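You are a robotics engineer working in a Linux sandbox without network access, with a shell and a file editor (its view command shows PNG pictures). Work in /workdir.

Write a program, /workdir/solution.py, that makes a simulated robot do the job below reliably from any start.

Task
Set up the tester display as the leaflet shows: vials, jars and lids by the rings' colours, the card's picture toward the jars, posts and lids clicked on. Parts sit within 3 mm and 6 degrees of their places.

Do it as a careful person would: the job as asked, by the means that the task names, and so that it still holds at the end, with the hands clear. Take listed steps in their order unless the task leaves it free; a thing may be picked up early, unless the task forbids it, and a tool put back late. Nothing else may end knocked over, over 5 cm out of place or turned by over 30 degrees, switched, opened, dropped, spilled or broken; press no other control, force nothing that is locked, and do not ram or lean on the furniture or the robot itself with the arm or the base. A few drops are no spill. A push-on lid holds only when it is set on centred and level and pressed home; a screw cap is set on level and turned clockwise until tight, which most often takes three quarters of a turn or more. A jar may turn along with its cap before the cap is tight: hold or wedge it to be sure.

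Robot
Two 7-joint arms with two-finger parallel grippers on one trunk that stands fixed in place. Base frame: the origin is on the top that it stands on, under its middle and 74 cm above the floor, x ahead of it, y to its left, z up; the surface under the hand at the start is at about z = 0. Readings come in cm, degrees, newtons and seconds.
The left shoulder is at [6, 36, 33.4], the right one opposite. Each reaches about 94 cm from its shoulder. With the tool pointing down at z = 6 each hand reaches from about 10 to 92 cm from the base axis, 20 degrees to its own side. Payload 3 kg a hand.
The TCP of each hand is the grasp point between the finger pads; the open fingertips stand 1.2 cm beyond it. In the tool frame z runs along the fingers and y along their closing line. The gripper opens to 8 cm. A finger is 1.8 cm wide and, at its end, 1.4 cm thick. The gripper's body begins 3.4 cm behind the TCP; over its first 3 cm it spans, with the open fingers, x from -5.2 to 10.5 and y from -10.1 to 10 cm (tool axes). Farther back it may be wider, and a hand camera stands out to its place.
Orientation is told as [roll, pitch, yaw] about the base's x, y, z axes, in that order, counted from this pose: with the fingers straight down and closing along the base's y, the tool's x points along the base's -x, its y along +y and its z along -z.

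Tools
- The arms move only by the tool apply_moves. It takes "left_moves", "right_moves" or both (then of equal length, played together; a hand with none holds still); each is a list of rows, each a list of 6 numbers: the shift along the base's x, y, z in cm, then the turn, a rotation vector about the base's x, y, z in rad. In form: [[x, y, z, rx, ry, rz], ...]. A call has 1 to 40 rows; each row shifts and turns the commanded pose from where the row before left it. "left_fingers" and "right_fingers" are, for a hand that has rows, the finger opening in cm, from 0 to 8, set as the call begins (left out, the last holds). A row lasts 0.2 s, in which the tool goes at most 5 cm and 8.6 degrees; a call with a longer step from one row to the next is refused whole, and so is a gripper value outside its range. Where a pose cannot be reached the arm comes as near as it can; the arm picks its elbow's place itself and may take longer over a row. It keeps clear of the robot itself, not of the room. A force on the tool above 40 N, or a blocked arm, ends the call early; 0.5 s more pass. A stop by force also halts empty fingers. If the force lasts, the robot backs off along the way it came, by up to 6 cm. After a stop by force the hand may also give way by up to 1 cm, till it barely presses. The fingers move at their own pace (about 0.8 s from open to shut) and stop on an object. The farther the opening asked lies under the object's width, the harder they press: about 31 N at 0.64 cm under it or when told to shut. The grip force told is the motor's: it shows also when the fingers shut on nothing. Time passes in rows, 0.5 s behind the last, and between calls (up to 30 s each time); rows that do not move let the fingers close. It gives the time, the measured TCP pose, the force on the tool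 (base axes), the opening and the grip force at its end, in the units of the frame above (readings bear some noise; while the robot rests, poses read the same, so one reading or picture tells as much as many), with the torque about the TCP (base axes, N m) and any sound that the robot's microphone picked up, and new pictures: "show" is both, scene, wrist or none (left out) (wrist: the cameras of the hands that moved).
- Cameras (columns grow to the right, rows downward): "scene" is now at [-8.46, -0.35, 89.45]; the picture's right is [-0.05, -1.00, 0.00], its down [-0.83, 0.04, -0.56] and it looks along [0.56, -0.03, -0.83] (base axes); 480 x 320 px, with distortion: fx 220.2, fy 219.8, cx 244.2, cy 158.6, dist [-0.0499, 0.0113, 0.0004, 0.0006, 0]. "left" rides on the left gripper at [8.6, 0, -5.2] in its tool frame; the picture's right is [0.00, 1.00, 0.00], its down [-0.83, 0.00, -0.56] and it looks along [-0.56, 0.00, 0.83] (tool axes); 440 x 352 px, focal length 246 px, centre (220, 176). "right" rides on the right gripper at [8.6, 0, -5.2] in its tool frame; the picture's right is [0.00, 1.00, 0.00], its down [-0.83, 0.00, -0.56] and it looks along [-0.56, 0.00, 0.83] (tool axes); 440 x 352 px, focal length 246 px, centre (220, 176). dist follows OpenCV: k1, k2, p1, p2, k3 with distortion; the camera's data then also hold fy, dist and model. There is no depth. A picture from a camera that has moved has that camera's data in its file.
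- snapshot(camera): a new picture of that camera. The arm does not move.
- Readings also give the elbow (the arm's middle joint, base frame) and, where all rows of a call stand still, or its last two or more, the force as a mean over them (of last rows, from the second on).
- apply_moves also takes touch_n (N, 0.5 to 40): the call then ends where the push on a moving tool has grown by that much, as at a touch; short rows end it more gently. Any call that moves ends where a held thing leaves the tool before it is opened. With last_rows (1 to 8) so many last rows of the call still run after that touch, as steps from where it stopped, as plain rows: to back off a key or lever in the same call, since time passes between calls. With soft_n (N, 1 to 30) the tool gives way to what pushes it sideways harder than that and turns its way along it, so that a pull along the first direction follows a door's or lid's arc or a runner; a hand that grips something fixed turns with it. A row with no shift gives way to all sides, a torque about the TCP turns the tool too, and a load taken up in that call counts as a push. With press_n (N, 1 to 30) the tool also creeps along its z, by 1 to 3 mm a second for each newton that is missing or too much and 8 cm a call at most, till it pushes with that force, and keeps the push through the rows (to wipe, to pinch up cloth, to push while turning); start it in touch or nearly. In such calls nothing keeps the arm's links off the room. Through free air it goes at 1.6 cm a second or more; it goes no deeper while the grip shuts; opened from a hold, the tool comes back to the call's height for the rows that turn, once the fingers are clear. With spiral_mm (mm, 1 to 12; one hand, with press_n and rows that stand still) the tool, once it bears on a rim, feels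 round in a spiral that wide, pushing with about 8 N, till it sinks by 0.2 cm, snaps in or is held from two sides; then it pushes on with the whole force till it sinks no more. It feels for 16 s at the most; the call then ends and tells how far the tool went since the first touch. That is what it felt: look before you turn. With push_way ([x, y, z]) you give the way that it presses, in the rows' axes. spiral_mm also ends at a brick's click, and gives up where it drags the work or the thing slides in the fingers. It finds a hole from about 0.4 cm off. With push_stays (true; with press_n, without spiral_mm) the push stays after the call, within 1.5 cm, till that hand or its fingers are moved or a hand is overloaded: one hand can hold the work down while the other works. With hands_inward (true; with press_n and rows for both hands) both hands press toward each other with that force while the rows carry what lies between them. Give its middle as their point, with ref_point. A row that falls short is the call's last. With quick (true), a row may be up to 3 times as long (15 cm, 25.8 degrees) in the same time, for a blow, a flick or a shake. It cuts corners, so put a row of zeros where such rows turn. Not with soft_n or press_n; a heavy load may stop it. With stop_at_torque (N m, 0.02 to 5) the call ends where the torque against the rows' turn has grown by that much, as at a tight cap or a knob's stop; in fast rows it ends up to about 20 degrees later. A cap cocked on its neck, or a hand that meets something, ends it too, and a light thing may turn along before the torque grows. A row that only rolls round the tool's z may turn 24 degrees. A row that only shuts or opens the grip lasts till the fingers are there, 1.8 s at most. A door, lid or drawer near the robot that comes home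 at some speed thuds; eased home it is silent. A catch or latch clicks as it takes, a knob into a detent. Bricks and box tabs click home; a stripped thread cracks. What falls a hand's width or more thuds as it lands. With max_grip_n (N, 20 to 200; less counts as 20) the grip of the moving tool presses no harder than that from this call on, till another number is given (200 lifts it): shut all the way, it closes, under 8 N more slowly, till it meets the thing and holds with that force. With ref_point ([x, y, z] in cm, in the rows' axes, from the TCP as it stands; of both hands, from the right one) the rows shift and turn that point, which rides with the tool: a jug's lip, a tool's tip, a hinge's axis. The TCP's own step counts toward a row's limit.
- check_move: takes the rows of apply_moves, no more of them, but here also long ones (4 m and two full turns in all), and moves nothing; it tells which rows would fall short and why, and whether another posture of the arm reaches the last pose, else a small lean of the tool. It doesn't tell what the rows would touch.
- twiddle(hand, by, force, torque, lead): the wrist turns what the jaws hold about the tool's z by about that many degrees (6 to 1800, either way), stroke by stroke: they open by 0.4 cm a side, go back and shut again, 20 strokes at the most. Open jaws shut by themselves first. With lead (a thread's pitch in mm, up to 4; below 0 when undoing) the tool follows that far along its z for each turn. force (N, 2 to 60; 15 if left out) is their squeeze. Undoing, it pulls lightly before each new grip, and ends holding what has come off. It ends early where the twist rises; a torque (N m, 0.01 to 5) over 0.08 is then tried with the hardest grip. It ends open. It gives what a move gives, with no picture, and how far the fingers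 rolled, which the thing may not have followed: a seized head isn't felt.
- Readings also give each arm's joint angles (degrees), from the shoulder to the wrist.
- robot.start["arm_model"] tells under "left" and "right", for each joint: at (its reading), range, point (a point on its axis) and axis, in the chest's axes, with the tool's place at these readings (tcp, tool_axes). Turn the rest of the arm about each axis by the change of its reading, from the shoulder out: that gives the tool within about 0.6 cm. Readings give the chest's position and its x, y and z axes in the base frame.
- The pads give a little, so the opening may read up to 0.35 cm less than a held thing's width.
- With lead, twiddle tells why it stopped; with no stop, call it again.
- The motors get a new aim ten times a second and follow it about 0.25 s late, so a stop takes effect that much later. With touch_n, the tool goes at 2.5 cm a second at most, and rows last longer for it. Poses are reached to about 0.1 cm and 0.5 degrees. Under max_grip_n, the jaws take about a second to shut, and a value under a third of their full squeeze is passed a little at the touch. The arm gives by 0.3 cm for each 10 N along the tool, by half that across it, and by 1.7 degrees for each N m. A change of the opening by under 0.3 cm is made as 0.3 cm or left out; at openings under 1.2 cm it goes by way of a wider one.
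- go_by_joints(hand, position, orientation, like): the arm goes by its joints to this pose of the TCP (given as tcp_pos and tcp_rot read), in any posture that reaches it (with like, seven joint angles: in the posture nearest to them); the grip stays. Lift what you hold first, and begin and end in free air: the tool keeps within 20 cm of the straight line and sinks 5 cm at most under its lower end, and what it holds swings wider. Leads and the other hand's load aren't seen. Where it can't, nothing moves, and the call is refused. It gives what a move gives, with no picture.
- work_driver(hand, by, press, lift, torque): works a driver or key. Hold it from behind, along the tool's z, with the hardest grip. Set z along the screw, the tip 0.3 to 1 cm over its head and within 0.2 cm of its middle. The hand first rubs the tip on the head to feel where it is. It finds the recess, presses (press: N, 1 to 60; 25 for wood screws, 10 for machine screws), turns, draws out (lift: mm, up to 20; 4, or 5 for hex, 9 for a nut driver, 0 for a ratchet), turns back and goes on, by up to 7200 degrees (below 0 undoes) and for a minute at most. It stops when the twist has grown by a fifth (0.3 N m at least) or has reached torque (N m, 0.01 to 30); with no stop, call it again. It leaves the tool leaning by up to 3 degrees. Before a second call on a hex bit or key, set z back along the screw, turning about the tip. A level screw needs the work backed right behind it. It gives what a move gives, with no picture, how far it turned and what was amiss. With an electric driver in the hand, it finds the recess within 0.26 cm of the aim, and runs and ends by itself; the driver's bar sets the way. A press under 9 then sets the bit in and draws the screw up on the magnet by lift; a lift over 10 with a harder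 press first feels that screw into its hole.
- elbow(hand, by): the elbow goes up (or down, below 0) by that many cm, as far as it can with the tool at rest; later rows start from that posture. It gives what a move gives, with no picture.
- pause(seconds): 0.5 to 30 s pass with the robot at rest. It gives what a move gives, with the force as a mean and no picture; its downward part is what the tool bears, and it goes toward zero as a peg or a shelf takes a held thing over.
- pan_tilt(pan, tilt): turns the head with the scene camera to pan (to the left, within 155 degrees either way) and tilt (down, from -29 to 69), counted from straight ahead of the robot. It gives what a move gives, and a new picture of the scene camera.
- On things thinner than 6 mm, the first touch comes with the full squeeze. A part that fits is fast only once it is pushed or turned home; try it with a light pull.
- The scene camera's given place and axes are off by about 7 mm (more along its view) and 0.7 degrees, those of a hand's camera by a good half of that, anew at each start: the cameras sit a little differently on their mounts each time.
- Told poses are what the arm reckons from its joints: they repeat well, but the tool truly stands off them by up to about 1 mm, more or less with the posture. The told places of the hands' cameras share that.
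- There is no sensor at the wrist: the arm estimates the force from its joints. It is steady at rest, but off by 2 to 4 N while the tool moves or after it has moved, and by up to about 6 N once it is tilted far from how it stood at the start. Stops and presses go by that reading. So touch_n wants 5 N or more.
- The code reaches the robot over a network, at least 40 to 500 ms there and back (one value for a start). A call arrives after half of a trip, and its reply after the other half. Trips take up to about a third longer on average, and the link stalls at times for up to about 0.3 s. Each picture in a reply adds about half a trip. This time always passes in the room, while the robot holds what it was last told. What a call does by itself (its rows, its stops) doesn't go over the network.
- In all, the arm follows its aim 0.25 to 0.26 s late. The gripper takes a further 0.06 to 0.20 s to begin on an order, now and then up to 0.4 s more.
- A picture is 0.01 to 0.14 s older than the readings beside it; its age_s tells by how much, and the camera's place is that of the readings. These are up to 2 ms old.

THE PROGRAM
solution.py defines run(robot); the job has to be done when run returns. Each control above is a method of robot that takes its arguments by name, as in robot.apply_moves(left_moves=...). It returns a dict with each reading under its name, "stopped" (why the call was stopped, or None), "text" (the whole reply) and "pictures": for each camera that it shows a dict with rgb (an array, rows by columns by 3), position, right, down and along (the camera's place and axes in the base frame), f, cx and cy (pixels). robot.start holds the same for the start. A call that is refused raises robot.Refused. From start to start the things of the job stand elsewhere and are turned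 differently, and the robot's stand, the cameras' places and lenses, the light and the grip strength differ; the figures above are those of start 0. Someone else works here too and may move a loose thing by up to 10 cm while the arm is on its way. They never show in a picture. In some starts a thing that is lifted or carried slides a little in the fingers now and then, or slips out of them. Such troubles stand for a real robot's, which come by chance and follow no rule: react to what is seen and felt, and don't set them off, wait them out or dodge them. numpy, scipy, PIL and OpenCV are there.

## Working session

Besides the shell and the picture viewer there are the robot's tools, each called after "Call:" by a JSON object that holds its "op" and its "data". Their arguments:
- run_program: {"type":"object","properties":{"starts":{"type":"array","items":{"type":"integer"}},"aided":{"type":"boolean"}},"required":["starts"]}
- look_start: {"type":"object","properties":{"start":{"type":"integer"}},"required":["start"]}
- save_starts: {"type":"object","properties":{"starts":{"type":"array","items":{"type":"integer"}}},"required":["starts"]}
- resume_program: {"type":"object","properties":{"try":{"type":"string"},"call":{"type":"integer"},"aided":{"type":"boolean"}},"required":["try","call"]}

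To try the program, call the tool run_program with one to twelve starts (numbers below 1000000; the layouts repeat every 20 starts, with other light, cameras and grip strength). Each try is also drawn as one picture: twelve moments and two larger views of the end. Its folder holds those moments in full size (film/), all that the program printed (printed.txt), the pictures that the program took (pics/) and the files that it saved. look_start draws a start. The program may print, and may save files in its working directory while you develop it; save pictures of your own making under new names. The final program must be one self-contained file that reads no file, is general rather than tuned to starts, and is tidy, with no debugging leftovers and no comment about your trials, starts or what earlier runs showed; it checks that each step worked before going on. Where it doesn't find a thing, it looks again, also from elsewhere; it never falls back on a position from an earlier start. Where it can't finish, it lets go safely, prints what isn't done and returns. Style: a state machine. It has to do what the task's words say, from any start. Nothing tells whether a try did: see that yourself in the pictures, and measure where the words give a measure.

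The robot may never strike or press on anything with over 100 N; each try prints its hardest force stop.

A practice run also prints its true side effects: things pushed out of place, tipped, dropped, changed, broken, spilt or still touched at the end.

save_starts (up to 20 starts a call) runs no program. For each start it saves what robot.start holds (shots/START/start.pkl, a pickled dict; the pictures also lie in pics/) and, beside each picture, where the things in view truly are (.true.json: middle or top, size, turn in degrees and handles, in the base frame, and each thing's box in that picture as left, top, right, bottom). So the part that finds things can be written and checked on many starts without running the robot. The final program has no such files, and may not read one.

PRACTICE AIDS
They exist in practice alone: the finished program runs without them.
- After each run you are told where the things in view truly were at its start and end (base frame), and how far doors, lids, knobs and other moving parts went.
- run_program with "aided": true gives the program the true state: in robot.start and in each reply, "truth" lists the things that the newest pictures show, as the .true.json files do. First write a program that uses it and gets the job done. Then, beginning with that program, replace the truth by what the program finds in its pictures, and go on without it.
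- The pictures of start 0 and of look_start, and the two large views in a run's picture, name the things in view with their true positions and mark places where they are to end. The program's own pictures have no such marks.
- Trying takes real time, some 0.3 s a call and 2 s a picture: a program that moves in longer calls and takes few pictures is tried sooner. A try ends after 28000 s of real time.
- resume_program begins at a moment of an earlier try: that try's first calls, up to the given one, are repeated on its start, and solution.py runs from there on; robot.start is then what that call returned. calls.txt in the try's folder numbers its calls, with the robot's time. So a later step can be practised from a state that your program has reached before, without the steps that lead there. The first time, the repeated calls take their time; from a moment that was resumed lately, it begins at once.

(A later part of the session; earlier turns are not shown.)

Call:
{"op": "run_program", "data": {"starts": [148,149,150,151,152,153,154,155,156,157,158,159]}}

```text
start 148: the program ran to its end; ended at 881 s after 456 calls; force stops 0; side effects: none; picture: runs/063_start148/film.png
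truly, at the start (base frame, cm): display plinth middle [45.0, -1.8, 1.3], turned 88.0 degrees; display riser middle [43.5, -27.1, 2.6], turned 76.0 degrees; header card middle [36.2, -32.5, 4.8], turned 90.0 degrees; pink serum vial middle [66.8, -30.1, 1.1], turned -88.0 degrees; pink cream jar middle [59.9, 21.3, 2.2], turned -148.0 degrees; teal serum vial middle [58.0, -44.5, 3.8], turned 60.0 degrees; teal cream jar middle [61.1, 28.3, 2.2], turned 89.0 degrees; orange serum vial middle [66.8, -24.9, 3.2], turned -35.0 degrees; orange cream jar middle [51.4, 19.8, 2.2], turned 90.0 degrees; purple serum vial middle [66.9, -35.0, 3.2], turned 129.0 degrees; purple cream jar middle [55.6, 27.0, 2.2], turned 90.0 degrees; card post middle [40.4, 34.8, 4.6], turned 90.0 degrees; card post middle [51.4, 34.8, 4.6], turned 90.0 degrees; pink jar lid middle [38.6, 25.1, 1.3], turned -159.0 degrees; teal jar lid middle [37.9, 18.3, 1.3], turned -116.0 degrees; orange jar lid middle [44.4, 27.0, 1.3], turned 90.0 degrees
truly, at the end (base frame, cm): display plinth middle [45.0, -1.8, 1.3], turned 88.0 degrees; display riser middle [43.7, -1.8, 3.4], turned -92.0 degrees; header card middle [37.9, -1.6, 11.8], turned 88.0 degrees; pink serum vial middle [43.3, -10.5, 7.4], turned 104.0 degrees; pink cream jar middle [50.3, -10.8, 3.0], turned -171.0 degrees; teal serum vial middle [43.6, -4.8, 7.4], turned 104.0 degrees; teal cream jar middle [50.5, -4.8, 3.0], turned 65.0 degrees; orange serum vial middle [43.8, 1.1, 7.4], turned -6.0 degrees; orange cream jar middle [50.6, 1.0, 3.0], turned 75.0 degrees; purple serum vial middle [44.1, 6.8, 7.4], turned 174.0 degrees; purple cream jar middle [50.8, 6.8, 3.0], turned 75.0 degrees; card post middle [38.2, 5.4, 5.4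], turned 88.0 degrees; card post middle [37.7, -8.6, 5.4], turned 88.0 degrees; pink jar lid middle [50.3, -10.8, 4.5], turned 157.0 degrees; teal jar lid middle [50.5, -4.8, 4.5], turned -116.0 degrees; orange jar lid middle [50.6, 1.0, 4.5], turned 76.0 degrees
post: set
post: set
riser: set
card: set
pink vial: set
orange vial: set
purple vial: set
teal vial: set
orange jar: set
pink jar: set
purple jar: set
teal jar: set
purple lid: set
orange lid: set
pink lid: set
teal lid: set
The display is set up.

start 149: the program ran to its end; ended at 370 s after 192 calls; force stops 0; side effects: none; picture: runs/063_start149/film.png
truly, at the start (base frame, cm): display plinth middle [51.3, 8.3, 1.3], turned 87.0 degrees; display riser middle [44.5, -22.5, 2.6], turned -71.0 degrees; header card middle [36.2, -22.5, 4.8], turned 90.0 degrees; pink serum vial middle [57.0, -19.3, 3.8], turned -134.0 degrees; pink cream jar middle [64.1, 26.1, 1.9], turned -37.0 degrees; teal serum vial middle [59.1, -39.0, 1.1], turned 3.0 degrees; teal cream jar middle [59.0, 37.7, 2.2], turned 90.0 degrees; orange serum vial middle [61.8, -14.9, 3.8], turned -94.0 degrees; orange cream jar middle [53.1, 26.9, 2.2], turned 50.0 degrees; purple serum vial middle [65.5, -26.2, 3.2], turned 147.0 degrees; purple cream jar middle [52.0, 37.7, 2.2], turned 90.0 degrees; card post middle [41.0, 45.5, 4.6], turned 90.0 degrees; card post middle [52.0, 45.5, 4.6], turned 90.0 degrees; pink jar lid middle [38.0, 37.7, 1.3], turned 90.0 degrees; teal jar lid middle [38.0, 30.5, 1.3], turned 90.0 degrees; orange jar lid middle [45.1, 35.6, 1.3], turned -13.0 degrees
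truly, at the end (base frame, cm): display plinth middle [51.4, 8.3, 1.3], turned 87.0 degrees; display riser middle [50.0, 8.4, 3.4], turned 87.0 degrees; header card middle [36.2, -22.5, 4.8], turned 90.0 degrees; pink serum vial middle [57.0, -19.3, 3.8], turned -134.0 degrees; pink cream jar middle [64.1, 26.1, 1.9], turned -37.0 degrees; teal serum vial middle [59.1, -39.0, 1.1], turned 3.0 degrees; teal cream jar middle [59.0, 37.7, 2.2], turned 90.0 degrees; orange serum vial middle [61.8, -14.9, 3.8], turned -94.0 degrees; orange cream jar middle [53.1, 26.9, 2.2], turned 50.0 degrees; purple serum vial middle [65.5, -26.2, 3.2], turned 147.0 degrees; purple cream jar middle [52.0, 37.7, 2.2], turned 90.0 degrees; card post middle [44.6, 15.7, 5.4], turned 87.0 degrees; card post middle [43.9, 1.7, 5.4], turned 87.0 degrees; pink jar lid middle [38.0, 37.7, 1.3], turned 90.0 degrees; teal jar lid middle [38.0, 30.5, 1.3], turned 90.0 degrees; orange jar lid middle [45.1, 35.6, 1.3], turned -13.0 degrees
post: set
post: set
riser: set
approach (card): no grip is free and in reach
approach (card): no grip is free and in reach
approach (card): no grip is free and in reach
approach (card): no grip is free and in reach
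approach (card): no grip is free and in reach
approach (card): no grip is free and in reach
approach (card): no grip is free and in reach
approach (card): no grip is free and in reach
approach (card): no grip is free and in reach
approach (card): no grip is free and in reach
Not done: card, pink vial, teal vial, orange vial, purple vial, pink jar, teal jar, orange jar, purple jar, pink lid, teal lid, orange lid, purple lid

start 150: the program ran to its end; ended at 836 s after 450 calls; force stops 0; side effects: none; picture: runs/063_start150/film.png
truly, at the start (base frame, cm): display plinth middle [56.3, -2.3, 1.3], turned -85.0 degrees; display riser middle [46.0, -31.7, 2.6], turned 88.0 degrees; header card middle [35.7, -31.5, 4.8], turned 88.0 degrees; pink serum vial middle [67.3, -27.6, 3.2], turned -117.0 degrees; pink cream jar middle [61.0, 18.0, 2.2], turned 57.0 degrees; teal serum vial middle [52.7, -38.1, 3.8], turned -3.0 degrees; teal cream jar middle [67.7, 22.7, 1.6], turned -143.0 degrees; orange serum vial middle [61.2, -24.3, 3.8], turned 119.0 degrees; orange cream jar middle [52.0, 20.5, 2.2], turned 90.0 degrees; purple serum vial middle [66.0, -36.7, 3.2], turned 115.0 degrees; purple cream jar middle [54.1, 26.6, 2.2], turned 178.0 degrees; card post middle [41.0, 35.5, 4.6], turned 90.0 degrees; card post middle [52.0, 35.5, 4.6], turned 90.0 degrees; pink jar lid middle [38.0, 27.7, 1.3], turned 90.0 degrees; teal jar lid middle [38.0, 20.5, 1.3], turned 90.0 degrees; orange jar lid middle [45.0, 27.7, 1.3], turned 90.0 degrees
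truly, at the end (base frame, cm): display plinth middle [56.3, -2.3, 1.3], turned -85.0 degrees; display riser middle [57.7, -2.1, 3.4], turned 96.0 degrees; header card middle [63.2, -1.7, 11.8], turned -85.0 degrees; pink serum vial middle [56.8, 6.6, 7.4], turned -87.0 degrees; pink cream jar middle [50.0, 5.9, 3.0], turned 132.0 degrees; teal serum vial middle [57.3, 0.8, 7.4], turned 43.0 degrees; teal cream jar middle [50.6, 0.1, 3.0], turned -173.0 degrees; orange serum vial middle [57.9, -5.0, 7.4], turned 134.0 degrees; orange cream jar middle [51.0, -5.7, 3.0], turned 60.0 degrees; purple serum vial middle [58.5, -10.8, 7.4], turned 145.0 degrees; purple cream jar middle [51.6, -11.5, 3.0], turned 150.0 degrees; card post middle [62.7, 5.3, 5.4], turned 95.0 degrees; card post middle [64.0, -8.6, 5.4], turned 95.0 degrees; pink jar lid middle [50.0, 5.9, 4.5], turned 45.0 degrees; teal jar lid middle [50.6, 0.1, 4.5], turned 90.0 degrees; orange jar lid middle [51.0, -5.7, 4.5], turned 45.0 degrees
post: set
post: set
riser: set
card: set
teal vial: set
purple vial: set
pink vial: set
orange vial: set
purple jar: set
orange jar: set
teal jar: set
pink jar: set
purple lid: set
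teal lid: set
pink lid: set
orange lid: set
The display is set up.

start 151: the program ran to its end; ended at 865 s after 464 calls; force stops 0; side effects: none; picture: runs/063_start151/film.png
truly, at the start (base frame, cm): display plinth middle [52.1, -6.9, 1.3], turned 151.0 degrees; display riser middle [42.4, -34.0, 2.6], turned -85.0 degrees; header card middle [36.2, -37.5, 4.8], turned 90.0 degrees; pink serum vial middle [55.1, -33.4, 3.8], turned 84.0 degrees; pink cream jar middle [64.9, 20.2, 1.6], turned -37.0 degrees; teal serum vial middle [60.1, -49.4, 3.8], turned -54.0 degrees; teal cream jar middle [59.0, 22.7, 2.2], turned 90.0 degrees; orange serum vial middle [57.2, -27.2, 3.8], turned -109.0 degrees; orange cream jar middle [52.0, 15.5, 2.2], turned 90.0 degrees; purple serum vial middle [65.7, -38.5, 3.2], turned 116.0 degrees; purple cream jar middle [52.8, 24.5, 2.2], turned -142.0 degrees; card post middle [41.0, 30.5, 4.6], turned 90.0 degrees; card post middle [52.0, 30.5, 4.6], turned 90.0 degrees; pink jar lid middle [38.0, 22.7, 1.3], turned 90.0 degrees; teal jar lid middle [38.0, 15.5, 1.3], turned 90.0 degrees; orange jar lid middle [45.0, 22.7, 1.3], turned 90.0 degrees
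truly, at the end (base frame, cm): display plinth middle [51.9, -6.9, 1.3], turned 151.0 degrees; display riser middle [51.2, -8.1, 3.4], turned -29.0 degrees; header card middle [48.5, -13.1, 11.8], turned 151.0 degrees; pink serum vial middle [58.8, -12.3, 7.4], turned 143.0 degrees; pink cream jar middle [62.1, -6.3, 3.0], turned -20.0 degrees; teal serum vial middle [53.8, -9.5, 7.4], turned 7.0 degrees; teal cream jar middle [57.0, -3.6, 3.0], turned 62.0 degrees; orange serum vial middle [48.7, -6.7, 7.4], turned -20.0 degrees; orange cream jar middle [52.0, -0.7, 3.0], turned 75.0 degrees; purple serum vial middle [43.7, -3.8, 7.4], turned 176.0 degrees; purple cream jar middle [46.9, 2.1, 3.0], turned 162.0 degrees; card post middle [42.3, -9.7, 5.4], turned 150.0 degrees; card post middle [54.5, -16.5, 5.4], turned 151.0 degrees; pink jar lid middle [62.1, -6.3, 4.5], turned 62.0 degrees; teal jar lid middle [57.0, -3.6, 4.5], turned 113.0 degrees; orange jar lid middle [52.0, -0.7, 4.5], turned 90.0 degrees
post: set
post: set
riser: set
card: set
pink vial: set
purple vial: set
orange vial: set
teal vial: set
purple jar: set
orange jar: set
teal jar: set
pink jar: set
orange lid: set
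purple lid: set
pink lid: set
teal lid: set
The display is set up.

start 152: the program ran to its end; ended at 803 s after 453 calls; force stops 0; side effects: none; picture: runs/063_start152/film.png
truly, at the start (base frame, cm): display plinth middle [51.7, -0.9, 1.3], turned 151.0 degrees; display riser middle [48.3, -32.4, 2.6], turned -107.0 degrees; header card middle [35.8, -33.1, 4.8], turned 90.0 degrees; pink serum vial middle [66.0, -26.5, 3.2], turned 172.0 degrees; pink cream jar middle [61.3, 18.3, 2.2], turned -124.0 degrees; teal serum vial middle [60.5, -38.7, 3.8], turned 93.0 degrees; teal cream jar middle [59.0, 27.7, 2.2], turned 90.0 degrees; orange serum vial middle [57.5, -24.5, 3.8], turned 90.0 degrees; orange cream jar middle [50.6, 17.0, 2.2], turned -1.0 degrees; purple serum vial middle [62.4, -33.6, 3.8], turned -101.0 degrees; purple cream jar middle [52.0, 27.7, 2.2], turned 90.0 degrees; card post middle [41.0, 35.5, 4.6], turned 90.0 degrees; card post middle [52.0, 35.5, 4.6], turned 90.0 degrees; pink jar lid middle [38.0, 27.7, 1.3], turned 90.0 degrees; teal jar lid middle [37.4, 19.5, 1.3], turned 63.0 degrees; orange jar lid middle [45.0, 27.7, 1.3], turned 90.0 degrees
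truly, at the end (base frame, cm): display plinth middle [51.7, -1.0, 1.3], turned 151.0 degrees; display riser middle [51.1, -2.2, 3.4], turned -29.0 degrees; header card middle [48.2, -7.1, 11.8], turned 151.0 degrees; pink serum vial middle [58.7, -6.4, 7.4], turned -172.0 degrees; pink cream jar middle [62.0, -0.5, 3.0], turned -139.0 degrees; teal serum vial middle [53.7, -3.6, 7.4], turned 153.0 degrees; teal cream jar middle [56.9, 2.3, 3.0], turned 60.0 degrees; orange serum vial middle [48.5, -0.8, 7.4], turned 75.0 degrees; orange cream jar middle [51.8, 5.1, 3.0], turned 14.0 degrees; purple serum vial middle [43.5, 2.0, 7.4], turned -40.0 degrees; purple cream jar middle [46.8, 8.0, 3.0], turned 90.0 degrees; card post middle [42.2, -3.8, 5.4], turned 151.0 degrees; card post middle [54.4, -10.7, 5.4], turned -29.0 degrees; pink jar lid middle [62.0, -0.5, 4.5], turned 74.0 degrees; teal jar lid middle [56.9, 2.3, 4.5], turned 33.0 degrees; orange jar lid middle [51.8, 5.1, 4.5], turned 120.0 degrees
post: set
post: set
riser: set
card: set
pink vial: set
orange vial: set
purple vial: set
teal vial: set
purple jar: set
pink jar: set
teal jar: set
orange jar: set
purple lid: set
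orange lid: set
teal lid: set
pink lid: set
The display is set up.

start 153: the program ran to its end; ended at 827 s after 448 calls; force stops 0; side effects: none; picture: runs/063_start153/film.png
truly, at the start (base frame, cm): display plinth middle [57.3, 1.3, 1.3], turned 11.0 degrees; display riser middle [47.5, -28.0, 2.6], turned 108.0 degrees; header card middle [36.2, -32.5, 4.8], turned 90.0 degrees; pink serum vial middle [67.9, -29.2, 3.2], turned 75.0 degrees; pink cream jar middle [59.0, 20.5, 2.2], turned 90.0 degrees; teal serum vial middle [56.2, -48.5, 1.1], turned 2.0 degrees; teal cream jar middle [66.8, 16.7, 1.6], turned 86.0 degrees; orange serum vial middle [56.0, -22.1, 3.8], turned -75.0 degrees; orange cream jar middle [52.0, 20.5, 2.2], turned 90.0 degrees; purple serum vial middle [61.2, -35.8, 3.8], turned 7.0 degrees; purple cream jar middle [52.0, 27.7, 2.2], turned 90.0 degrees; card post middle [41.0, 35.5, 4.6], turned 90.0 degrees; card post middle [52.0, 35.5, 4.6], turned 90.0 degrees; pink jar lid middle [38.0, 27.7, 1.3], turned 90.0 degrees; teal jar lid middle [38.0, 20.5, 1.3], turned 90.0 degrees; orange jar lid middle [45.0, 27.7, 1.3], turned 90.0 degrees
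truly, at the end (base frame, cm): display plinth middle [57.3, 1.3, 1.3], turned 11.0 degrees; display riser middle [57.1, 2.7, 3.4], turned 11.0 degrees; header card middle [56.0, 8.3, 11.8], turned 11.0 degrees; pink serum vial middle [48.6, 1.0, 7.4], turned 105.0 degrees; pink cream jar middle [49.8, -5.8, 3.0], turned 45.0 degrees; teal serum vial middle [54.3, 2.1, 7.4], turned 118.0 degrees; teal cream jar middle [55.6, -4.6, 3.0], turned -23.0 degrees; orange serum vial middle [60.0, 3.2, 7.4], turned -59.0 degrees; orange cream jar middle [61.2, -3.5, 3.0], turned 30.0 degrees; purple serum vial middle [65.7, 4.3, 7.4], turned 37.0 degrees; purple cream jar middle [66.9, -2.4, 3.0], turned 30.0 degrees; card post middle [62.8, 9.7, 5.4], turned 11.0 degrees; card post middle [49.1, 6.9, 5.4], turned 11.0 degrees; pink jar lid middle [49.8, -5.8, 4.5], turned 60.0 degrees; teal jar lid middle [55.6, -4.6, 4.5], turned 45.0 degrees; orange jar lid middle [61.2, -3.5, 4.5], turned 60.0 degrees
post: set
post: set
riser: set
card: set
teal vial: set
purple vial: set
orange vial: set
pink vial: set
purple jar: set
orange jar: set
pink jar: set
teal jar: set
purple lid: set
teal lid: set
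orange lid: set
pink lid: set
The display is set up.

start 154: the program ran to its end; ended at 933 s after 474 calls; force stops 0; side effects: none; picture: runs/063_start154/film.png
truly, at the start (base frame, cm): display plinth middle [52.1, -2.0, 1.3], turned 82.0 degrees; display riser middle [46.3, -31.9, 2.6], turned 91.0 degrees; header card middle [36.0, -32.0, 4.8], turned 91.0 degrees; pink serum vial middle [56.6, -30.1, 3.8], turned 68.0 degrees; pink cream jar middle [67.9, 20.3, 1.6], turned 155.0 degrees; teal serum vial middle [40.6, -38.0, 3.8], turned -48.0 degrees; teal cream jar middle [67.3, 28.1, 1.6], turned -132.0 degrees; orange serum vial middle [57.7, -23.4, 3.8], turned 91.0 degrees; orange cream jar middle [52.0, 20.5, 2.2], turned 90.0 degrees; purple serum vial middle [57.8, -34.6, 3.8], turned 91.0 degrees; purple cream jar middle [53.1, 27.3, 2.2], turned -28.0 degrees; card post middle [41.0, 35.5, 4.6], turned 90.0 degrees; card post middle [52.0, 35.5, 4.6], turned 90.0 degrees; pink jar lid middle [38.0, 27.7, 1.3], turned 90.0 degrees; teal jar lid middle [38.0, 20.5, 1.3], turned 90.0 degrees; orange jar lid middle [45.0, 27.7, 1.3], turned 90.0 degrees
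truly, at the end (base frame, cm): display plinth middle [52.1, -2.0, 1.3], turned 82.0 degrees; display riser middle [50.7, -1.7, 3.4], turned 82.0 degrees; header card middle [45.1, -1.0, 11.8], turned 82.0 degrees; teal serum vial middle [50.2, -4.5, 7.4], turned -2.0 degrees; teal cream jar middle [57.1, -5.5, 3.0], turned -161.0 degrees; orange serum vial middle [51.1, 1.1, 7.4], turned 135.0 degrees; orange cream jar middle [57.9, 0.2, 3.0], turned 45.0 degrees; purple serum vial middle [51.9, 6.9, 7.4], turned 136.0 degrees; purple cream jar middle [58.7, 5.9, 3.0], turned -44.0 degrees; card post middle [46.1, 6.0, 5.4], turned 82.0 degrees; card post middle [44.1, -7.9, 5.4], turned 82.0 degrees; pink jar lid middle [56.3, -11.3, 4.5], turned 46.0 degrees; teal jar lid middle [57.1, -5.5, 4.5], turned 61.0 degrees; orange jar lid middle [57.9, 0.2, 4.5], turned 74.0 degrees; purple jar lid middle [58.7, 5.9, 4.5], turned -175.0 degrees; printed yellow t-shirt middle [32.9, -56.3, 3.2], its own corners (two of the hem, then the upper outer ends) [[32.5, -48.4, 0.1], [33.3, -55.6, 0.1], [23.1, -61.2, 0.1], [40.6, -50.8, 0.1]], the middle of its top edge [30.7, -64.7, 0.5], 20% lying open
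post: set
post: set
riser: set
card: set
orange vial: set
pink vial: set
purple vial: set
teal vial: set
orange jar: set
purple jar: set
pink jar: set
teal jar: set
orange lid: set
pink lid: set
teal lid: set
purple lid: set
The display is set up.

start 155: the program ran to its end; ended at 939 s after 438 calls; force stops 0; side effects: none; picture: runs/063_start155/film.png
truly, at the start (base frame, cm): display plinth middle [53.3, 8.8, 1.3], turned 157.0 degrees; display riser middle [65.4, -24.8, 2.4], turned 98.0 degrees; header card middle [36.8, -20.6, 4.8], turned 89.0 degrees; pink serum vial middle [58.6, -18.3, 3.8], turned 89.0 degrees; pink cream jar middle [67.8, 38.7, 1.6], turned 130.0 degrees; teal serum vial middle [55.4, -30.4, 3.8], turned 141.0 degrees; teal cream jar middle [59.0, 37.7, 2.2], turned 90.0 degrees; orange serum vial middle [58.8, -12.7, 3.8], turned 89.0 degrees; orange cream jar middle [56.3, 29.3, 2.2], turned -2.0 degrees; purple serum vial middle [58.5, -23.9, 3.8], turned 89.0 degrees; purple cream jar middle [52.0, 37.7, 2.2], turned 90.0 degrees; card post middle [41.0, 45.5, 4.6], turned 90.0 degrees; card post middle [52.0, 45.5, 4.6], turned 90.0 degrees; pink jar lid middle [38.0, 37.7, 1.3], turned 90.0 degrees; teal jar lid middle [38.0, 30.5, 1.3], turned 90.0 degrees; orange jar lid middle [45.0, 37.7, 1.3], turned 90.0 degrees
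truly, at the end (base frame, cm): display plinth middle [53.3, 8.8, 1.3], turned 157.0 degrees; display riser middle [52.8, 7.5, 3.4], turned 157.0 degrees; header card middle [50.5, 2.3, 11.8], turned 157.0 degrees; pink serum vial middle [60.9, 4.2, 7.4], turned 178.0 degrees; pink cream jar middle [63.5, 10.4, 3.0], turned 99.0 degrees; teal serum vial middle [55.5, 6.5, 7.4], turned -159.0 degrees; teal cream jar middle [58.0, 12.7, 3.0], turned 59.0 degrees; orange serum vial middle [50.2, 8.7, 7.4], turned 179.0 degrees; orange cream jar middle [52.7, 14.9, 3.0], turned -16.0 degrees; purple serum vial middle [44.8, 10.9, 7.4], turned 88.0 degrees; purple cream jar middle [47.4, 17.1, 3.0], turned 46.0 degrees; card post middle [57.0, -0.5, 5.4], turned -23.0 degrees; card post middle [44.1, 4.9, 5.4], turned 157.0 degrees; pink jar lid middle [63.5, 10.4, 4.5], turned 120.0 degrees; teal jar lid middle [58.0, 12.7, 4.5], turned 75.0 degrees; orange jar lid middle [52.7, 14.9, 4.5], turned 75.0 degrees
post: set
post: set
riser: set
card: set
pink vial: set
purple vial: set
orange vial: set
teal vial: set
purple jar: set
orange jar: set
teal jar: set
pink jar: set
purple lid: set
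teal lid: set
orange lid: set
pink lid: set
The display is set up.

start 156: the program ran to its end; ended at 1010 s after 496 calls; force stops 0; side effects: none; picture: runs/063_start156/film.png
truly, at the start (base frame, cm): display plinth middle [51.3, -2.7, 1.3], turned 171.0 degrees; display riser middle [66.5, -33.8, 2.3], turned 97.0 degrees; header card middle [36.2, -32.5, 4.8], turned 90.0 degrees; pink serum vial middle [56.3, -31.5, 3.8], turned 82.0 degrees; pink cream jar middle [67.5, 23.9, 1.6], turned 57.0 degrees; teal serum vial middle [48.5, -36.9, 3.8], turned 176.0 degrees; teal cream jar middle [59.0, 25.8, 2.2], turned 91.0 degrees; orange serum vial middle [55.0, -27.1, 3.8], turned 113.0 degrees; orange cream jar middle [52.1, 18.5, 2.2], turned 91.0 degrees; purple serum vial middle [58.0, -35.3, 3.8], turned 90.0 degrees; purple cream jar middle [52.0, 25.7, 2.2], turned 91.0 degrees; card post middle [40.9, 33.4, 4.6], turned 91.0 degrees; card post middle [51.9, 33.5, 4.6], turned 91.0 degrees; pink jar lid middle [38.0, 25.6, 1.3], turned 91.0 degrees; teal jar lid middle [38.1, 18.4, 1.3], turned 91.0 degrees; orange jar lid middle [45.0, 25.7, 1.3], turned 91.0 degrees
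truly, at the end (base frame, cm): display plinth middle [51.3, -2.8, 1.3], turned 171.0 degrees; display riser middle [51.1, -4.1, 3.4], turned 171.0 degrees; header card middle [50.2, -9.8, 11.8], turned 171.0 degrees; pink serum vial middle [59.7, -5.5, 7.4], turned 142.0 degrees; pink cream jar middle [60.8, 1.3, 3.0], turned 46.0 degrees; teal serum vial middle [53.9, -4.6, 7.4], turned -153.0 degrees; teal cream jar middle [55.0, 2.2, 3.0], turned 61.0 degrees; orange serum vial middle [48.3, -3.6, 7.4], turned 113.0 degrees; orange cream jar middle [49.3, 3.1, 3.0], turned 61.0 degrees; purple serum vial middle [42.6, -2.8, 7.4], turned 153.0 degrees; purple cream jar middle [43.5, 4.0, 3.0], turned 60.0 degrees; card post middle [43.3, -8.7, 5.4], turned 171.0 degrees; card post middle [57.1, -10.9, 5.4], turned 171.0 degrees; pink jar lid middle [60.8, 1.3, 4.5], turned 61.0 degrees; teal jar lid middle [55.0, 2.2, 4.5], turned 135.0 degrees; orange jar lid middle [49.3, 3.1, 4.5], turned 120.0 degrees
carry (post): the left hand was stopped: stopped in row 2 (left hand): the held thing left the tool; the commanded pose is now the measured one
post: set
post: set
riser: set
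card: set
orange vial: set
pink vial: set
purple vial: set
teal vial: set
orange jar: set
purple jar: set
carry (pink jar): the left hand was stopped: stopped in row 2 (left hand): the held thing left the tool; the commanded pose is now the measured one
pink jar: set
teal jar: set
purple lid: set
orange lid: set
pink lid: set
teal lid: set
The display is set up.

start 157: the program ran to its end; ended at 1132 s after 493 calls; force stops 0; side effects: none; picture: runs/063_start157/film.png
truly, at the start (base frame, cm): display plinth middle [55.1, 8.3, 1.3], turned -8.0 degrees; display riser middle [46.5, -17.8, 2.6], turned 124.0 degrees; header card middle [36.2, -27.5, 4.8], turned 90.0 degrees; pink serum vial middle [57.3, -25.5, 3.8], turned -42.0 degrees; pink cream jar middle [67.9, 23.7, 1.6], turned -110.0 degrees; teal serum vial middle [61.9, -43.3, 1.1], turned 3.0 degrees; teal cream jar middle [67.8, 31.1, 1.6], turned 21.0 degrees; orange serum vial middle [66.5, -19.4, 3.2], turned 60.0 degrees; orange cream jar middle [51.8, 25.8, 2.2], turned 91.0 degrees; purple serum vial middle [61.7, -29.2, 3.8], turned -72.0 degrees; purple cream jar middle [51.7, 33.0, 2.2], turned 91.0 degrees; card post middle [40.6, 40.6, 4.6], turned 91.0 degrees; card post middle [51.6, 40.8, 4.6], turned 91.0 degrees; pink jar lid middle [37.7, 32.7, 1.3], turned 91.0 degrees; teal jar lid middle [37.0, 26.5, 1.3], turned 124.0 degrees; orange jar lid middle [44.5, 33.9, 1.3], turned -70.0 degrees
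truly, at the end (base frame, cm): display plinth middle [54.9, 8.4, 1.3], turned -9.0 degrees; display riser middle [55.1, 9.7, 3.4], turned -8.0 degrees; header card middle [56.0, 15.3, 11.8], turned -9.0 degrees; pink serum vial middle [46.6, 11.0, 7.4], turned 3.0 degrees; pink cream jar middle [45.4, 4.3, 3.0], turned -65.0 degrees; teal serum vial middle [52.3, 10.1, 7.4], turned 125.0 degrees; teal cream jar middle [51.2, 3.4, 3.0], turned -9.0 degrees; orange serum vial middle [58.1, 9.2, 7.4], turned 89.0 degrees; orange cream jar middle [56.9, 2.5, 3.0], turned -164.0 degrees; purple serum vial middle [63.8, 8.4, 7.4], turned -72.0 degrees; purple cream jar middle [62.6, 1.7, 3.0], turned 92.0 degrees; card post middle [62.9, 14.3, 5.4], turned 171.0 degrees; card post middle [49.0, 16.4, 5.4], turned 171.0 degrees; pink jar lid middle [45.4, 4.3, 4.5], turned 76.0 degrees; teal jar lid middle [51.2, 3.4, 4.5], turned 154.0 degrees; orange jar lid middle [56.9, 2.5, 4.5], turned -100.0 degrees
post: set
post: set
riser: set
card: set
teal vial: set
purple vial: set
pink vial: set
orange vial: set
purple jar: set
pink jar: set
teal jar: set
orange jar: set
grasp (teal lid): the right hand was stopped: stopped in row 4 (right hand): the held thing left the tool; the commanded pose is now the measured one
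teal lid: set
pink lid: set
orange lid: set
purple lid: set
card: set
The display is set up.

start 158: the program ran to its end; ended at 363 s after 191 calls; force stops 0; side effects: none; picture: runs/063_start158/film.png
truly, at the start (base frame, cm): display plinth middle [47.1, 5.9, 1.3], turned -48.0 degrees; display riser middle [58.6, -18.2, 2.6], turned 111.0 degrees; header card middle [55.7, -32.7, 4.8], turned 135.0 degrees; pink serum vial middle [70.0, -14.6, 3.8], turned 102.0 degrees; pink cream jar middle [34.8, 23.2, 2.2], turned 122.0 degrees; teal serum vial middle [83.1, -19.6, 3.2], turned 59.0 degrees; teal cream jar middle [33.8, 34.6, 1.6], turned -66.0 degrees; orange serum vial middle [64.8, -10.3, 3.8], turned 155.0 degrees; orange cream jar middle [29.3, 15.9, 2.2], turned 135.0 degrees; purple serum vial middle [81.0, -14.7, 3.2], turned 34.0 degrees; purple cream jar middle [22.4, 20.7, 2.2], turned 40.0 degrees; card post middle [11.0, 18.7, 4.6], turned 135.0 degrees; card post middle [18.7, 26.5, 4.6], turned 135.0 degrees; pink jar lid middle [14.4, 11.1, 1.3], turned 135.0 degrees; teal jar lid middle [19.4, 6.0, 1.3], turned 135.0 degrees; orange jar lid middle [19.3, 16.1, 1.3], turned 135.0 degrees
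truly, at the end (base frame, cm): display plinth middle [47.1, 5.9, 1.3], turned -48.0 degrees; display riser middle [48.2, 6.9, 3.4], turned 132.0 degrees; header card middle [55.7, -32.7, 4.8], turned 135.0 degrees; pink serum vial middle [70.0, -14.6, 3.8], turned 102.0 degrees; pink cream jar middle [34.8, 23.2, 2.2], turned 122.0 degrees; teal serum vial middle [83.1, -19.6, 3.2], turned 59.0 degrees; teal cream jar middle [33.8, 34.6, 1.6], turned -66.0 degrees; orange serum vial middle [64.8, -10.3, 3.8], turned 155.0 degrees; orange cream jar middle [29.3, 15.9, 2.2], turned 135.0 degrees; purple serum vial middle [81.0, -14.7, 3.2], turned 34.0 degrees; purple cream jar middle [22.4, 20.7, 2.2], turned 40.0 degrees; card post middle [57.1, 5.5, 5.4], turned 132.0 degrees; card post middle [47.7, 15.8, 5.4], turned 133.0 degrees; pink jar lid middle [14.4, 11.1, 1.3], turned 135.0 degrees; teal jar lid middle [19.4, 6.0, 1.3], turned 135.0 degrees; orange jar lid middle [19.3, 16.1, 1.3], turned 135.0 degrees
post: set
post: set
riser: set
approach (card): no grip is free and in reach
approach (card): no grip is free and in reach
approach (card): no grip is free and in reach
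approach (card): no grip is free and in reach
approach (card): no grip is free and in reach
approach (card): no grip is free and in reach
approach (card): no grip is free and in reach
approach (card): no grip is free and in reach
approach (card): no grip is free and in reach
approach (card): no grip is free and in reach
Not done: card, pink vial, teal vial, orange vial, purple vial, pink jar, teal jar, orange jar, purple jar, pink lid, teal lid, orange lid, purple lid

start 159: the program ran to its end; ended at 936 s after 462 calls; force stops 0; side effects: none; picture: runs/063_start159/film.png
truly, at the start (base frame, cm): display plinth middle [53.3, -7.2, 1.3], turned 154.0 degrees; display riser middle [47.1, -33.7, 2.6], turned 104.0 degrees; header card middle [36.2, -37.5, 4.8], turned 90.0 degrees; pink serum vial middle [61.1, -34.6, 3.8], turned -166.0 degrees; pink cream jar middle [68.8, 17.3, 1.6], turned 66.0 degrees; teal serum vial middle [66.8, -50.2, 1.1], turned -95.0 degrees; teal cream jar middle [61.1, 22.9, 2.2], turned -18.0 degrees; orange serum vial middle [62.4, -30.1, 3.8], turned -5.0 degrees; orange cream jar middle [52.0, 15.5, 2.2], turned 90.0 degrees; purple serum vial middle [60.1, -42.0, 3.8], turned 133.0 degrees; purple cream jar middle [52.0, 22.7, 2.2], turned 90.0 degrees; card post middle [41.0, 30.5, 4.6], turned 90.0 degrees; card post middle [52.0, 30.5, 4.6], turned 90.0 degrees; pink jar lid middle [38.0, 22.7, 1.3], turned 90.0 degrees; teal jar lid middle [38.0, 15.5, 1.3], turned 90.0 degrees; orange jar lid middle [45.0, 22.7, 1.3], turned 90.0 degrees
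truly, at the end (base frame, cm): display plinth middle [53.4, -7.2, 1.3], turned 155.0 degrees; display riser middle [52.8, -8.4, 3.4], turned 155.0 degrees; header card middle [50.3, -13.6, 11.8], turned 155.0 degrees; pink serum vial middle [60.7, -12.1, 7.4], turned -76.0 degrees; pink cream jar middle [63.5, -6.0, 3.0], turned 81.0 degrees; teal serum vial middle [55.4, -9.6, 7.4], turned -159.0 degrees; teal cream jar middle [58.3, -3.5, 3.0], turned -49.0 degrees; orange serum vial middle [50.2, -7.1, 7.4], turned 40.0 degrees; orange cream jar middle [53.1, -1.0, 3.0], turned 75.0 degrees; purple serum vial middle [44.9, -4.6, 7.4], turned -153.0 degrees; purple cream jar middle [47.8, 1.5, 3.0], turned 60.0 degrees; card post middle [44.0, -10.6, 5.4], turned 155.0 degrees; card post middle [56.6, -16.6, 5.4], turned 155.0 degrees; pink jar lid middle [63.5, -6.0, 4.5], turned 61.0 degrees; teal jar lid middle [58.3, -3.5, 4.5], turned 120.0 degrees; orange jar lid middle [53.1, -1.0, 4.5], turned 75.0 degrees
post: set
post: set
riser: set
card: set
teal vial: set
pink vial: set
purple vial: set
orange vial: set
purple jar: set
teal jar: set
pink jar: set
orange jar: set
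purple lid: set
teal lid: set
pink lid: set
orange lid: set
The display is set up.
```

```bash
cd /workdir/dev; diff ../tmp/dev054/p6_plan.py p6_plan.py | head -120; for r in 038_start49 034_start58 048_start109 049_start118; do ls ../runs/$r/state_* | head -8 | tr '\n' ' '; echo; done; cat sim_plan.py
```

```text
15a16
>     roll: float = 0.0       # about the fingers: at 90 they take a lying part by its two ends
19c20
<         leaning = pose_of((-np.sign(self.lean) * self.aside, 0, 0), tool_axes(0, self.lean))
---
>         leaning = pose_of((-np.sign(self.lean) * self.aside, 0, 0), tool_axes(0, self.lean) @ turn("z", self.roll))
44a46,53
> TIGHT_GRIPS = {     # these serve only to get a part out of a tight corner
>     "post": [Grip(z, width, 0, heading, lean, aside, 2.5) for width, heading, aside in ((1.8, 0, 0.35), (2.6, 90, 0.72))
>              for z, lean in ((4.0, 90), (4.0, -90), (2.0, 90), (2.0, -90), (1.5, 70), (1.5, -110))],
>     "vial": [*(Grip(1.2, 2.2, lean=lean, aside=0.55, cost=2.5) for lean in (90, -90, 70, -110)),
>              *(Grip(3.14, 6.28, lean=90, aside=0.55, cost=2.5, roll=roll) for roll in both_ways(90))],
>     "jar": [Grip(2.45, 3.74, lean=27, cost=2.5), Grip(0.3, 3.74, lean=207, cost=2.5),
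>             *(Grip(1.2, 3.74, lean=lean, aside=0.6, cost=2.5) for lean in (60, -70))],
>     "lid": [Grip(1.65, 3.76, lean=22, cost=2.5), Grip(1.65, 3.76, lean=-45, cost=3.0), Grip(-0.35, 3.76, lean=202, cost=2.5)]}
137a147,153
> def pick_cost(arm, thing, grip, tool, play, bodies):
>     """As `stance_cost`, for taking a thing: inf also if something hangs over it or over the fingers."""
>     cost, lifted = stance_cost(arm, tool, hand_shapes(grip.width + play), bodies), shifted(tool, 9.0 * UP)
>     shapes = [(fingers_shape(8), np.eye(4)), (thing.shape, inverse(grip.pose))]
>     return cost if np.isfinite(cost) and clearance(shapes, lifted, bodies, 0.2) > 0.1 else np.inf
> 
> 
141,142c157
<     hands, bodies = {play: hand_shapes(grip.width + play) for play in (WIDE_PLAY, CLOSE_PLAY)}, world.bodies(thing)
<     options = []
---
>     options, bodies = [], world.bodies(thing)
146,147c161,162
<         options += [(cost + 2.0 * (play == CLOSE_PLAY), (tool, play)) for play in hands]
<     return cheapest(options, lambda option: stance_cost(arm, option[0], hands[option[1]], bodies), limit)
---
>         options += [(cost + 2.0 * (play == CLOSE_PLAY), (tool, play)) for play in (WIDE_PLAY, CLOSE_PLAY)]
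>     return cheapest(options, lambda option: pick_cost(arm, thing, grip, *option, bodies), limit)
150c165
< def plan_transfer(world, arms, thing, start, end, places=None):
---
> def plan_transfer(world, arms, thing, start, end, places=None, grips=None):
156c171
<     for grip in GRIPS[thing.kind]:
---
>     for grip in grips or GRIPS[thing.kind]:
165c180
<                 pick_cost, pick = plan_pick(world, arm, thing, start, grip, place, limit - least - place_cost)
---
>                 cost, pick = plan_pick(world, arm, thing, start, grip, place, limit - least - place_cost)
167c182
<                     best = Plan(arm, grip, grip.width + pick[1], pick[0], place, least + place_cost + pick_cost)
---
>                     best = Plan(arm, grip, grip.width + pick[1], pick[0], place, least + place_cost + cost)
170a186,196
> def all_grips(thing):
>     return GRIPS[thing.kind] + TIGHT_GRIPS.get(thing.kind, [])
> 
> 
> def free_grips(world, arms, thing, pose, grips):
>     """Those of the grips by which some hand can take a thing at a pose."""
>     bodies = world.bodies(thing)
>     return [grip for grip in grips if any(np.isfinite(pick_cost(arm, thing, grip, tool, CLOSE_PLAY, bodies))
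>                                           for tool in tools_for(thing, pose, inverse(grip.pose)) for arm in arms)]
> 
> 
172c198
<     """A pose at one of the spots, stood up if need be, from which a thing can go on to its seat; or None."""
---
>     """A pose at one of the spots from which a thing can go on to its seat, else one that frees more grips; or None."""
174c200,202
<     lies = tilt_of(rest) > 45
---
>     grips, usual, lies = free_grips(world, arms, thing, rest, all_grips(thing)), GRIPS[thing.kind], tilt_of(rest) > 45
>     if not grips:
>         return None
184c212
<         plan = plan_transfer(world, arms, thing, rest, pose)
---
>         plan = plan_transfer(world, arms, thing, rest, pose, grips=grips)
187,197c215,236
<     tried, best = [], (np.inf, None)
<     for spot in sorted(spots, key=awkwardness):
<         if len(tried) < 12 and best[0] > 2.0 and all(np.linalg.norm(spot - other) > 5 for other in tried):
<             tried.append(spot)
<             poses = [upright(*spot, yaw) @ stance for stance in ([np.eye(4), settled] if lies else [settled])
<                      for yaw in (range(0, 360, 30) if thing.shape.symmetry or lies else [0])]
<             onward = [(plan_transfer(world, arms, thing, pose, thing.seat_pose(), places), pose) for pose in poses
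<                       if clearance([(thing.shape, np.eye(4))], pose, bodies) > 1.0]
<             better = cheapest([(plan.cost, pose) for plan, pose in onward if plan], first_leg, best[0])
<             best = best if better[1] is None else better
<     return best[1]
---
>     def last_leg(pose):
>         plan = plan_transfer(world, arms, thing, pose, thing.seat_pose(), places)
>         return plan.cost if plan else np.inf
> 
>     def tightness(pose):
>         gained = len(free_grips(world, arms, thing, pose, usual)) - sum(grip in usual for grip in grips)
>         return 3 / gained if gained > 0 else np.inf
> 
>     def best_pose(stances, cost_of):
>         tried, best = [], (np.inf, None)
>         for spot in sorted(spots, key=awkwardness):
>             if len(tried) < 12 and best[0] > 2.0 and all(np.linalg.norm(spot - other) > 5 for other in tried):
>                 tried.append(spot)
>                 poses = [upright(*spot, yaw) @ stance for stance in stances
>                          for yaw in (range(0, 360, 30) if thing.shape.symmetry or tilt_of(stance) > 45 else [0])]
>                 poses = [pose for pose in poses if clearance([(thing.shape, np.eye(4))], pose, bodies) > 1.0]
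>                 better = cheapest([(cost_of(pose), pose) for pose in poses], first_leg, best[0])
>                 best = best if better[1] is None else better
>         return best[1]
> 
>     pose = best_pose([np.eye(4), settled] if lies else [settled], last_leg)
>     return best_pose([settled], tightness) if pose is None and lies else pose
../runs/038_start49/state_0037.pkl ../runs/038_start49/state_0048.pkl ../runs/038_start49/state_0075.pkl ../runs/038_start49/state_0100.pkl ../runs/038_start49/state_0128.pkl ../runs/038_start49/state_0155.pkl ../runs/038_start49/state_0179.pkl ../runs/038_start49/state_0201.pkl 
../runs/034_start58/state_0036.pkl ../runs/034_start58/state_0060.pkl ../runs/034_start58/state_0086.pkl ../runs/034_start58/state_0111.pkl ../runs/034_start58/state_0127.pkl ../runs/034_start58/state_0130.pkl ../runs/034_start58/state_0133.pkl ../runs/034_start58/state_0157.pkl 


from lib import *
import sol
class FakeRobot:
    def __init__(s,st): s.start=st
def world_of(s,flipv=0):
    st=pickle.load(open(f'/workdir/shots/{s}/start.pkl','rb'))
    rb=FakeRobot(st); arms=[Arm(rb,n) for n in ('left','right')]; arms[1].other,arms[0].other=arms
    T={}
    for f in glob.glob(f'/workdir/shots/{s}/pics/*.true.json'):
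        for t in json.load(open(f))['things']: T[(t['name'],tuple(t['centre']))]=t
    T=list(T.values())
    pic=st['pictures']['scene']; rgb=np.asarray(pic['rgb'])
    scene=View(pic, white_balance(rgb[len(rgb) // 3:, rgb.shape[1] // 4:-rgb.shape[1] // 4]))
    P=[t for t in T if 'plinth' in t['name']][0]
    stand=best_match(scene,leaflet_shape(),(25,0),45)
    fx=[(SHOULDER, upright(*a.shoulder[:2], 0)) for a in arms]+[(NECK,np.eye(4))]+clutter_in(scene,P['centre'][:2])
    if stand.score>.5: fx.append((leaflet_shape(),stand.pose))
    W=World(fx); W.plinth.pose=upright(*P['centre'][:2],0,P['yaw']); W.plinth.score=1; W.list_parts(COLOURS)
    for p in W.parts:
        c=[t for t in T if {'post':'card post','riser':'riser','card':'header'}.get(p.kind) and {'post':'card post','riser':'riser','card':'header'}[p.kind] in t['name'] or p.colour and t['name'].startswith(p.colour) and t['name'].endswith(p.kind)]
        if not c: p.tries=99; continue
        t=c[0]; T.remove(t)
        R=turn('z',t['yaw'])
        if t['tilt']>45:
            a=t['yaw']+90
            if abs(wrap(a))>100 or (abs(wrap(a))>80 and (wrap(a)>0)!=bool(flipv)): a+=180
            R=turn('z',a)@turn('y',90)
        p.believe(pose_of(np.array(t['centre'])-R@p.shape.middle,R),LOOSE); p.score=1
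    return W,arms,scene,stand
if __name__=='__main__':
  for s in map(int,sys.argv[1:]):
    W,arms,scene,stand=world_of(s); out=[]; t0=time.time()
    for kind in ('post','riser','card','vial','jar','lid'):
        due=[p for p in W.parts if p.kind==kind and p.score]
        while due:
            pl=[(plan_transfer(W,arms,p,p.resting_pose(),p.seat_pose()),p) for p in due]
            ok=[(q.cost-100*(tilt_of(p.pose)>45),i) for i,(q,p) in enumerate(pl) if q]
            i=min(ok)[1] if ok else 0; q,p=pl[i]; due.remove(p)
            out.append(f"{kind[0]}{q.arm.name[0].upper()}{q.cost:.1f}"+(f"/{q.grip.lean}" if abs(q.grip.lean)>20 else '') if q else f"[{p} NONE {p.middle.round()} t{tilt_of(p.pose):.0f}]")
            p.placed=True; p.pose=p.base.pose@p.seat
    print(s,f'st{stand.score:.2f}',' '.join(out),f'{time.time()-t0:.0f}s',flush=True)ls: cannot access '../runs/048_start109/state_*': No such file or directory
ls: cannot access '../runs/049_start118/state_*': No such file or directory
```

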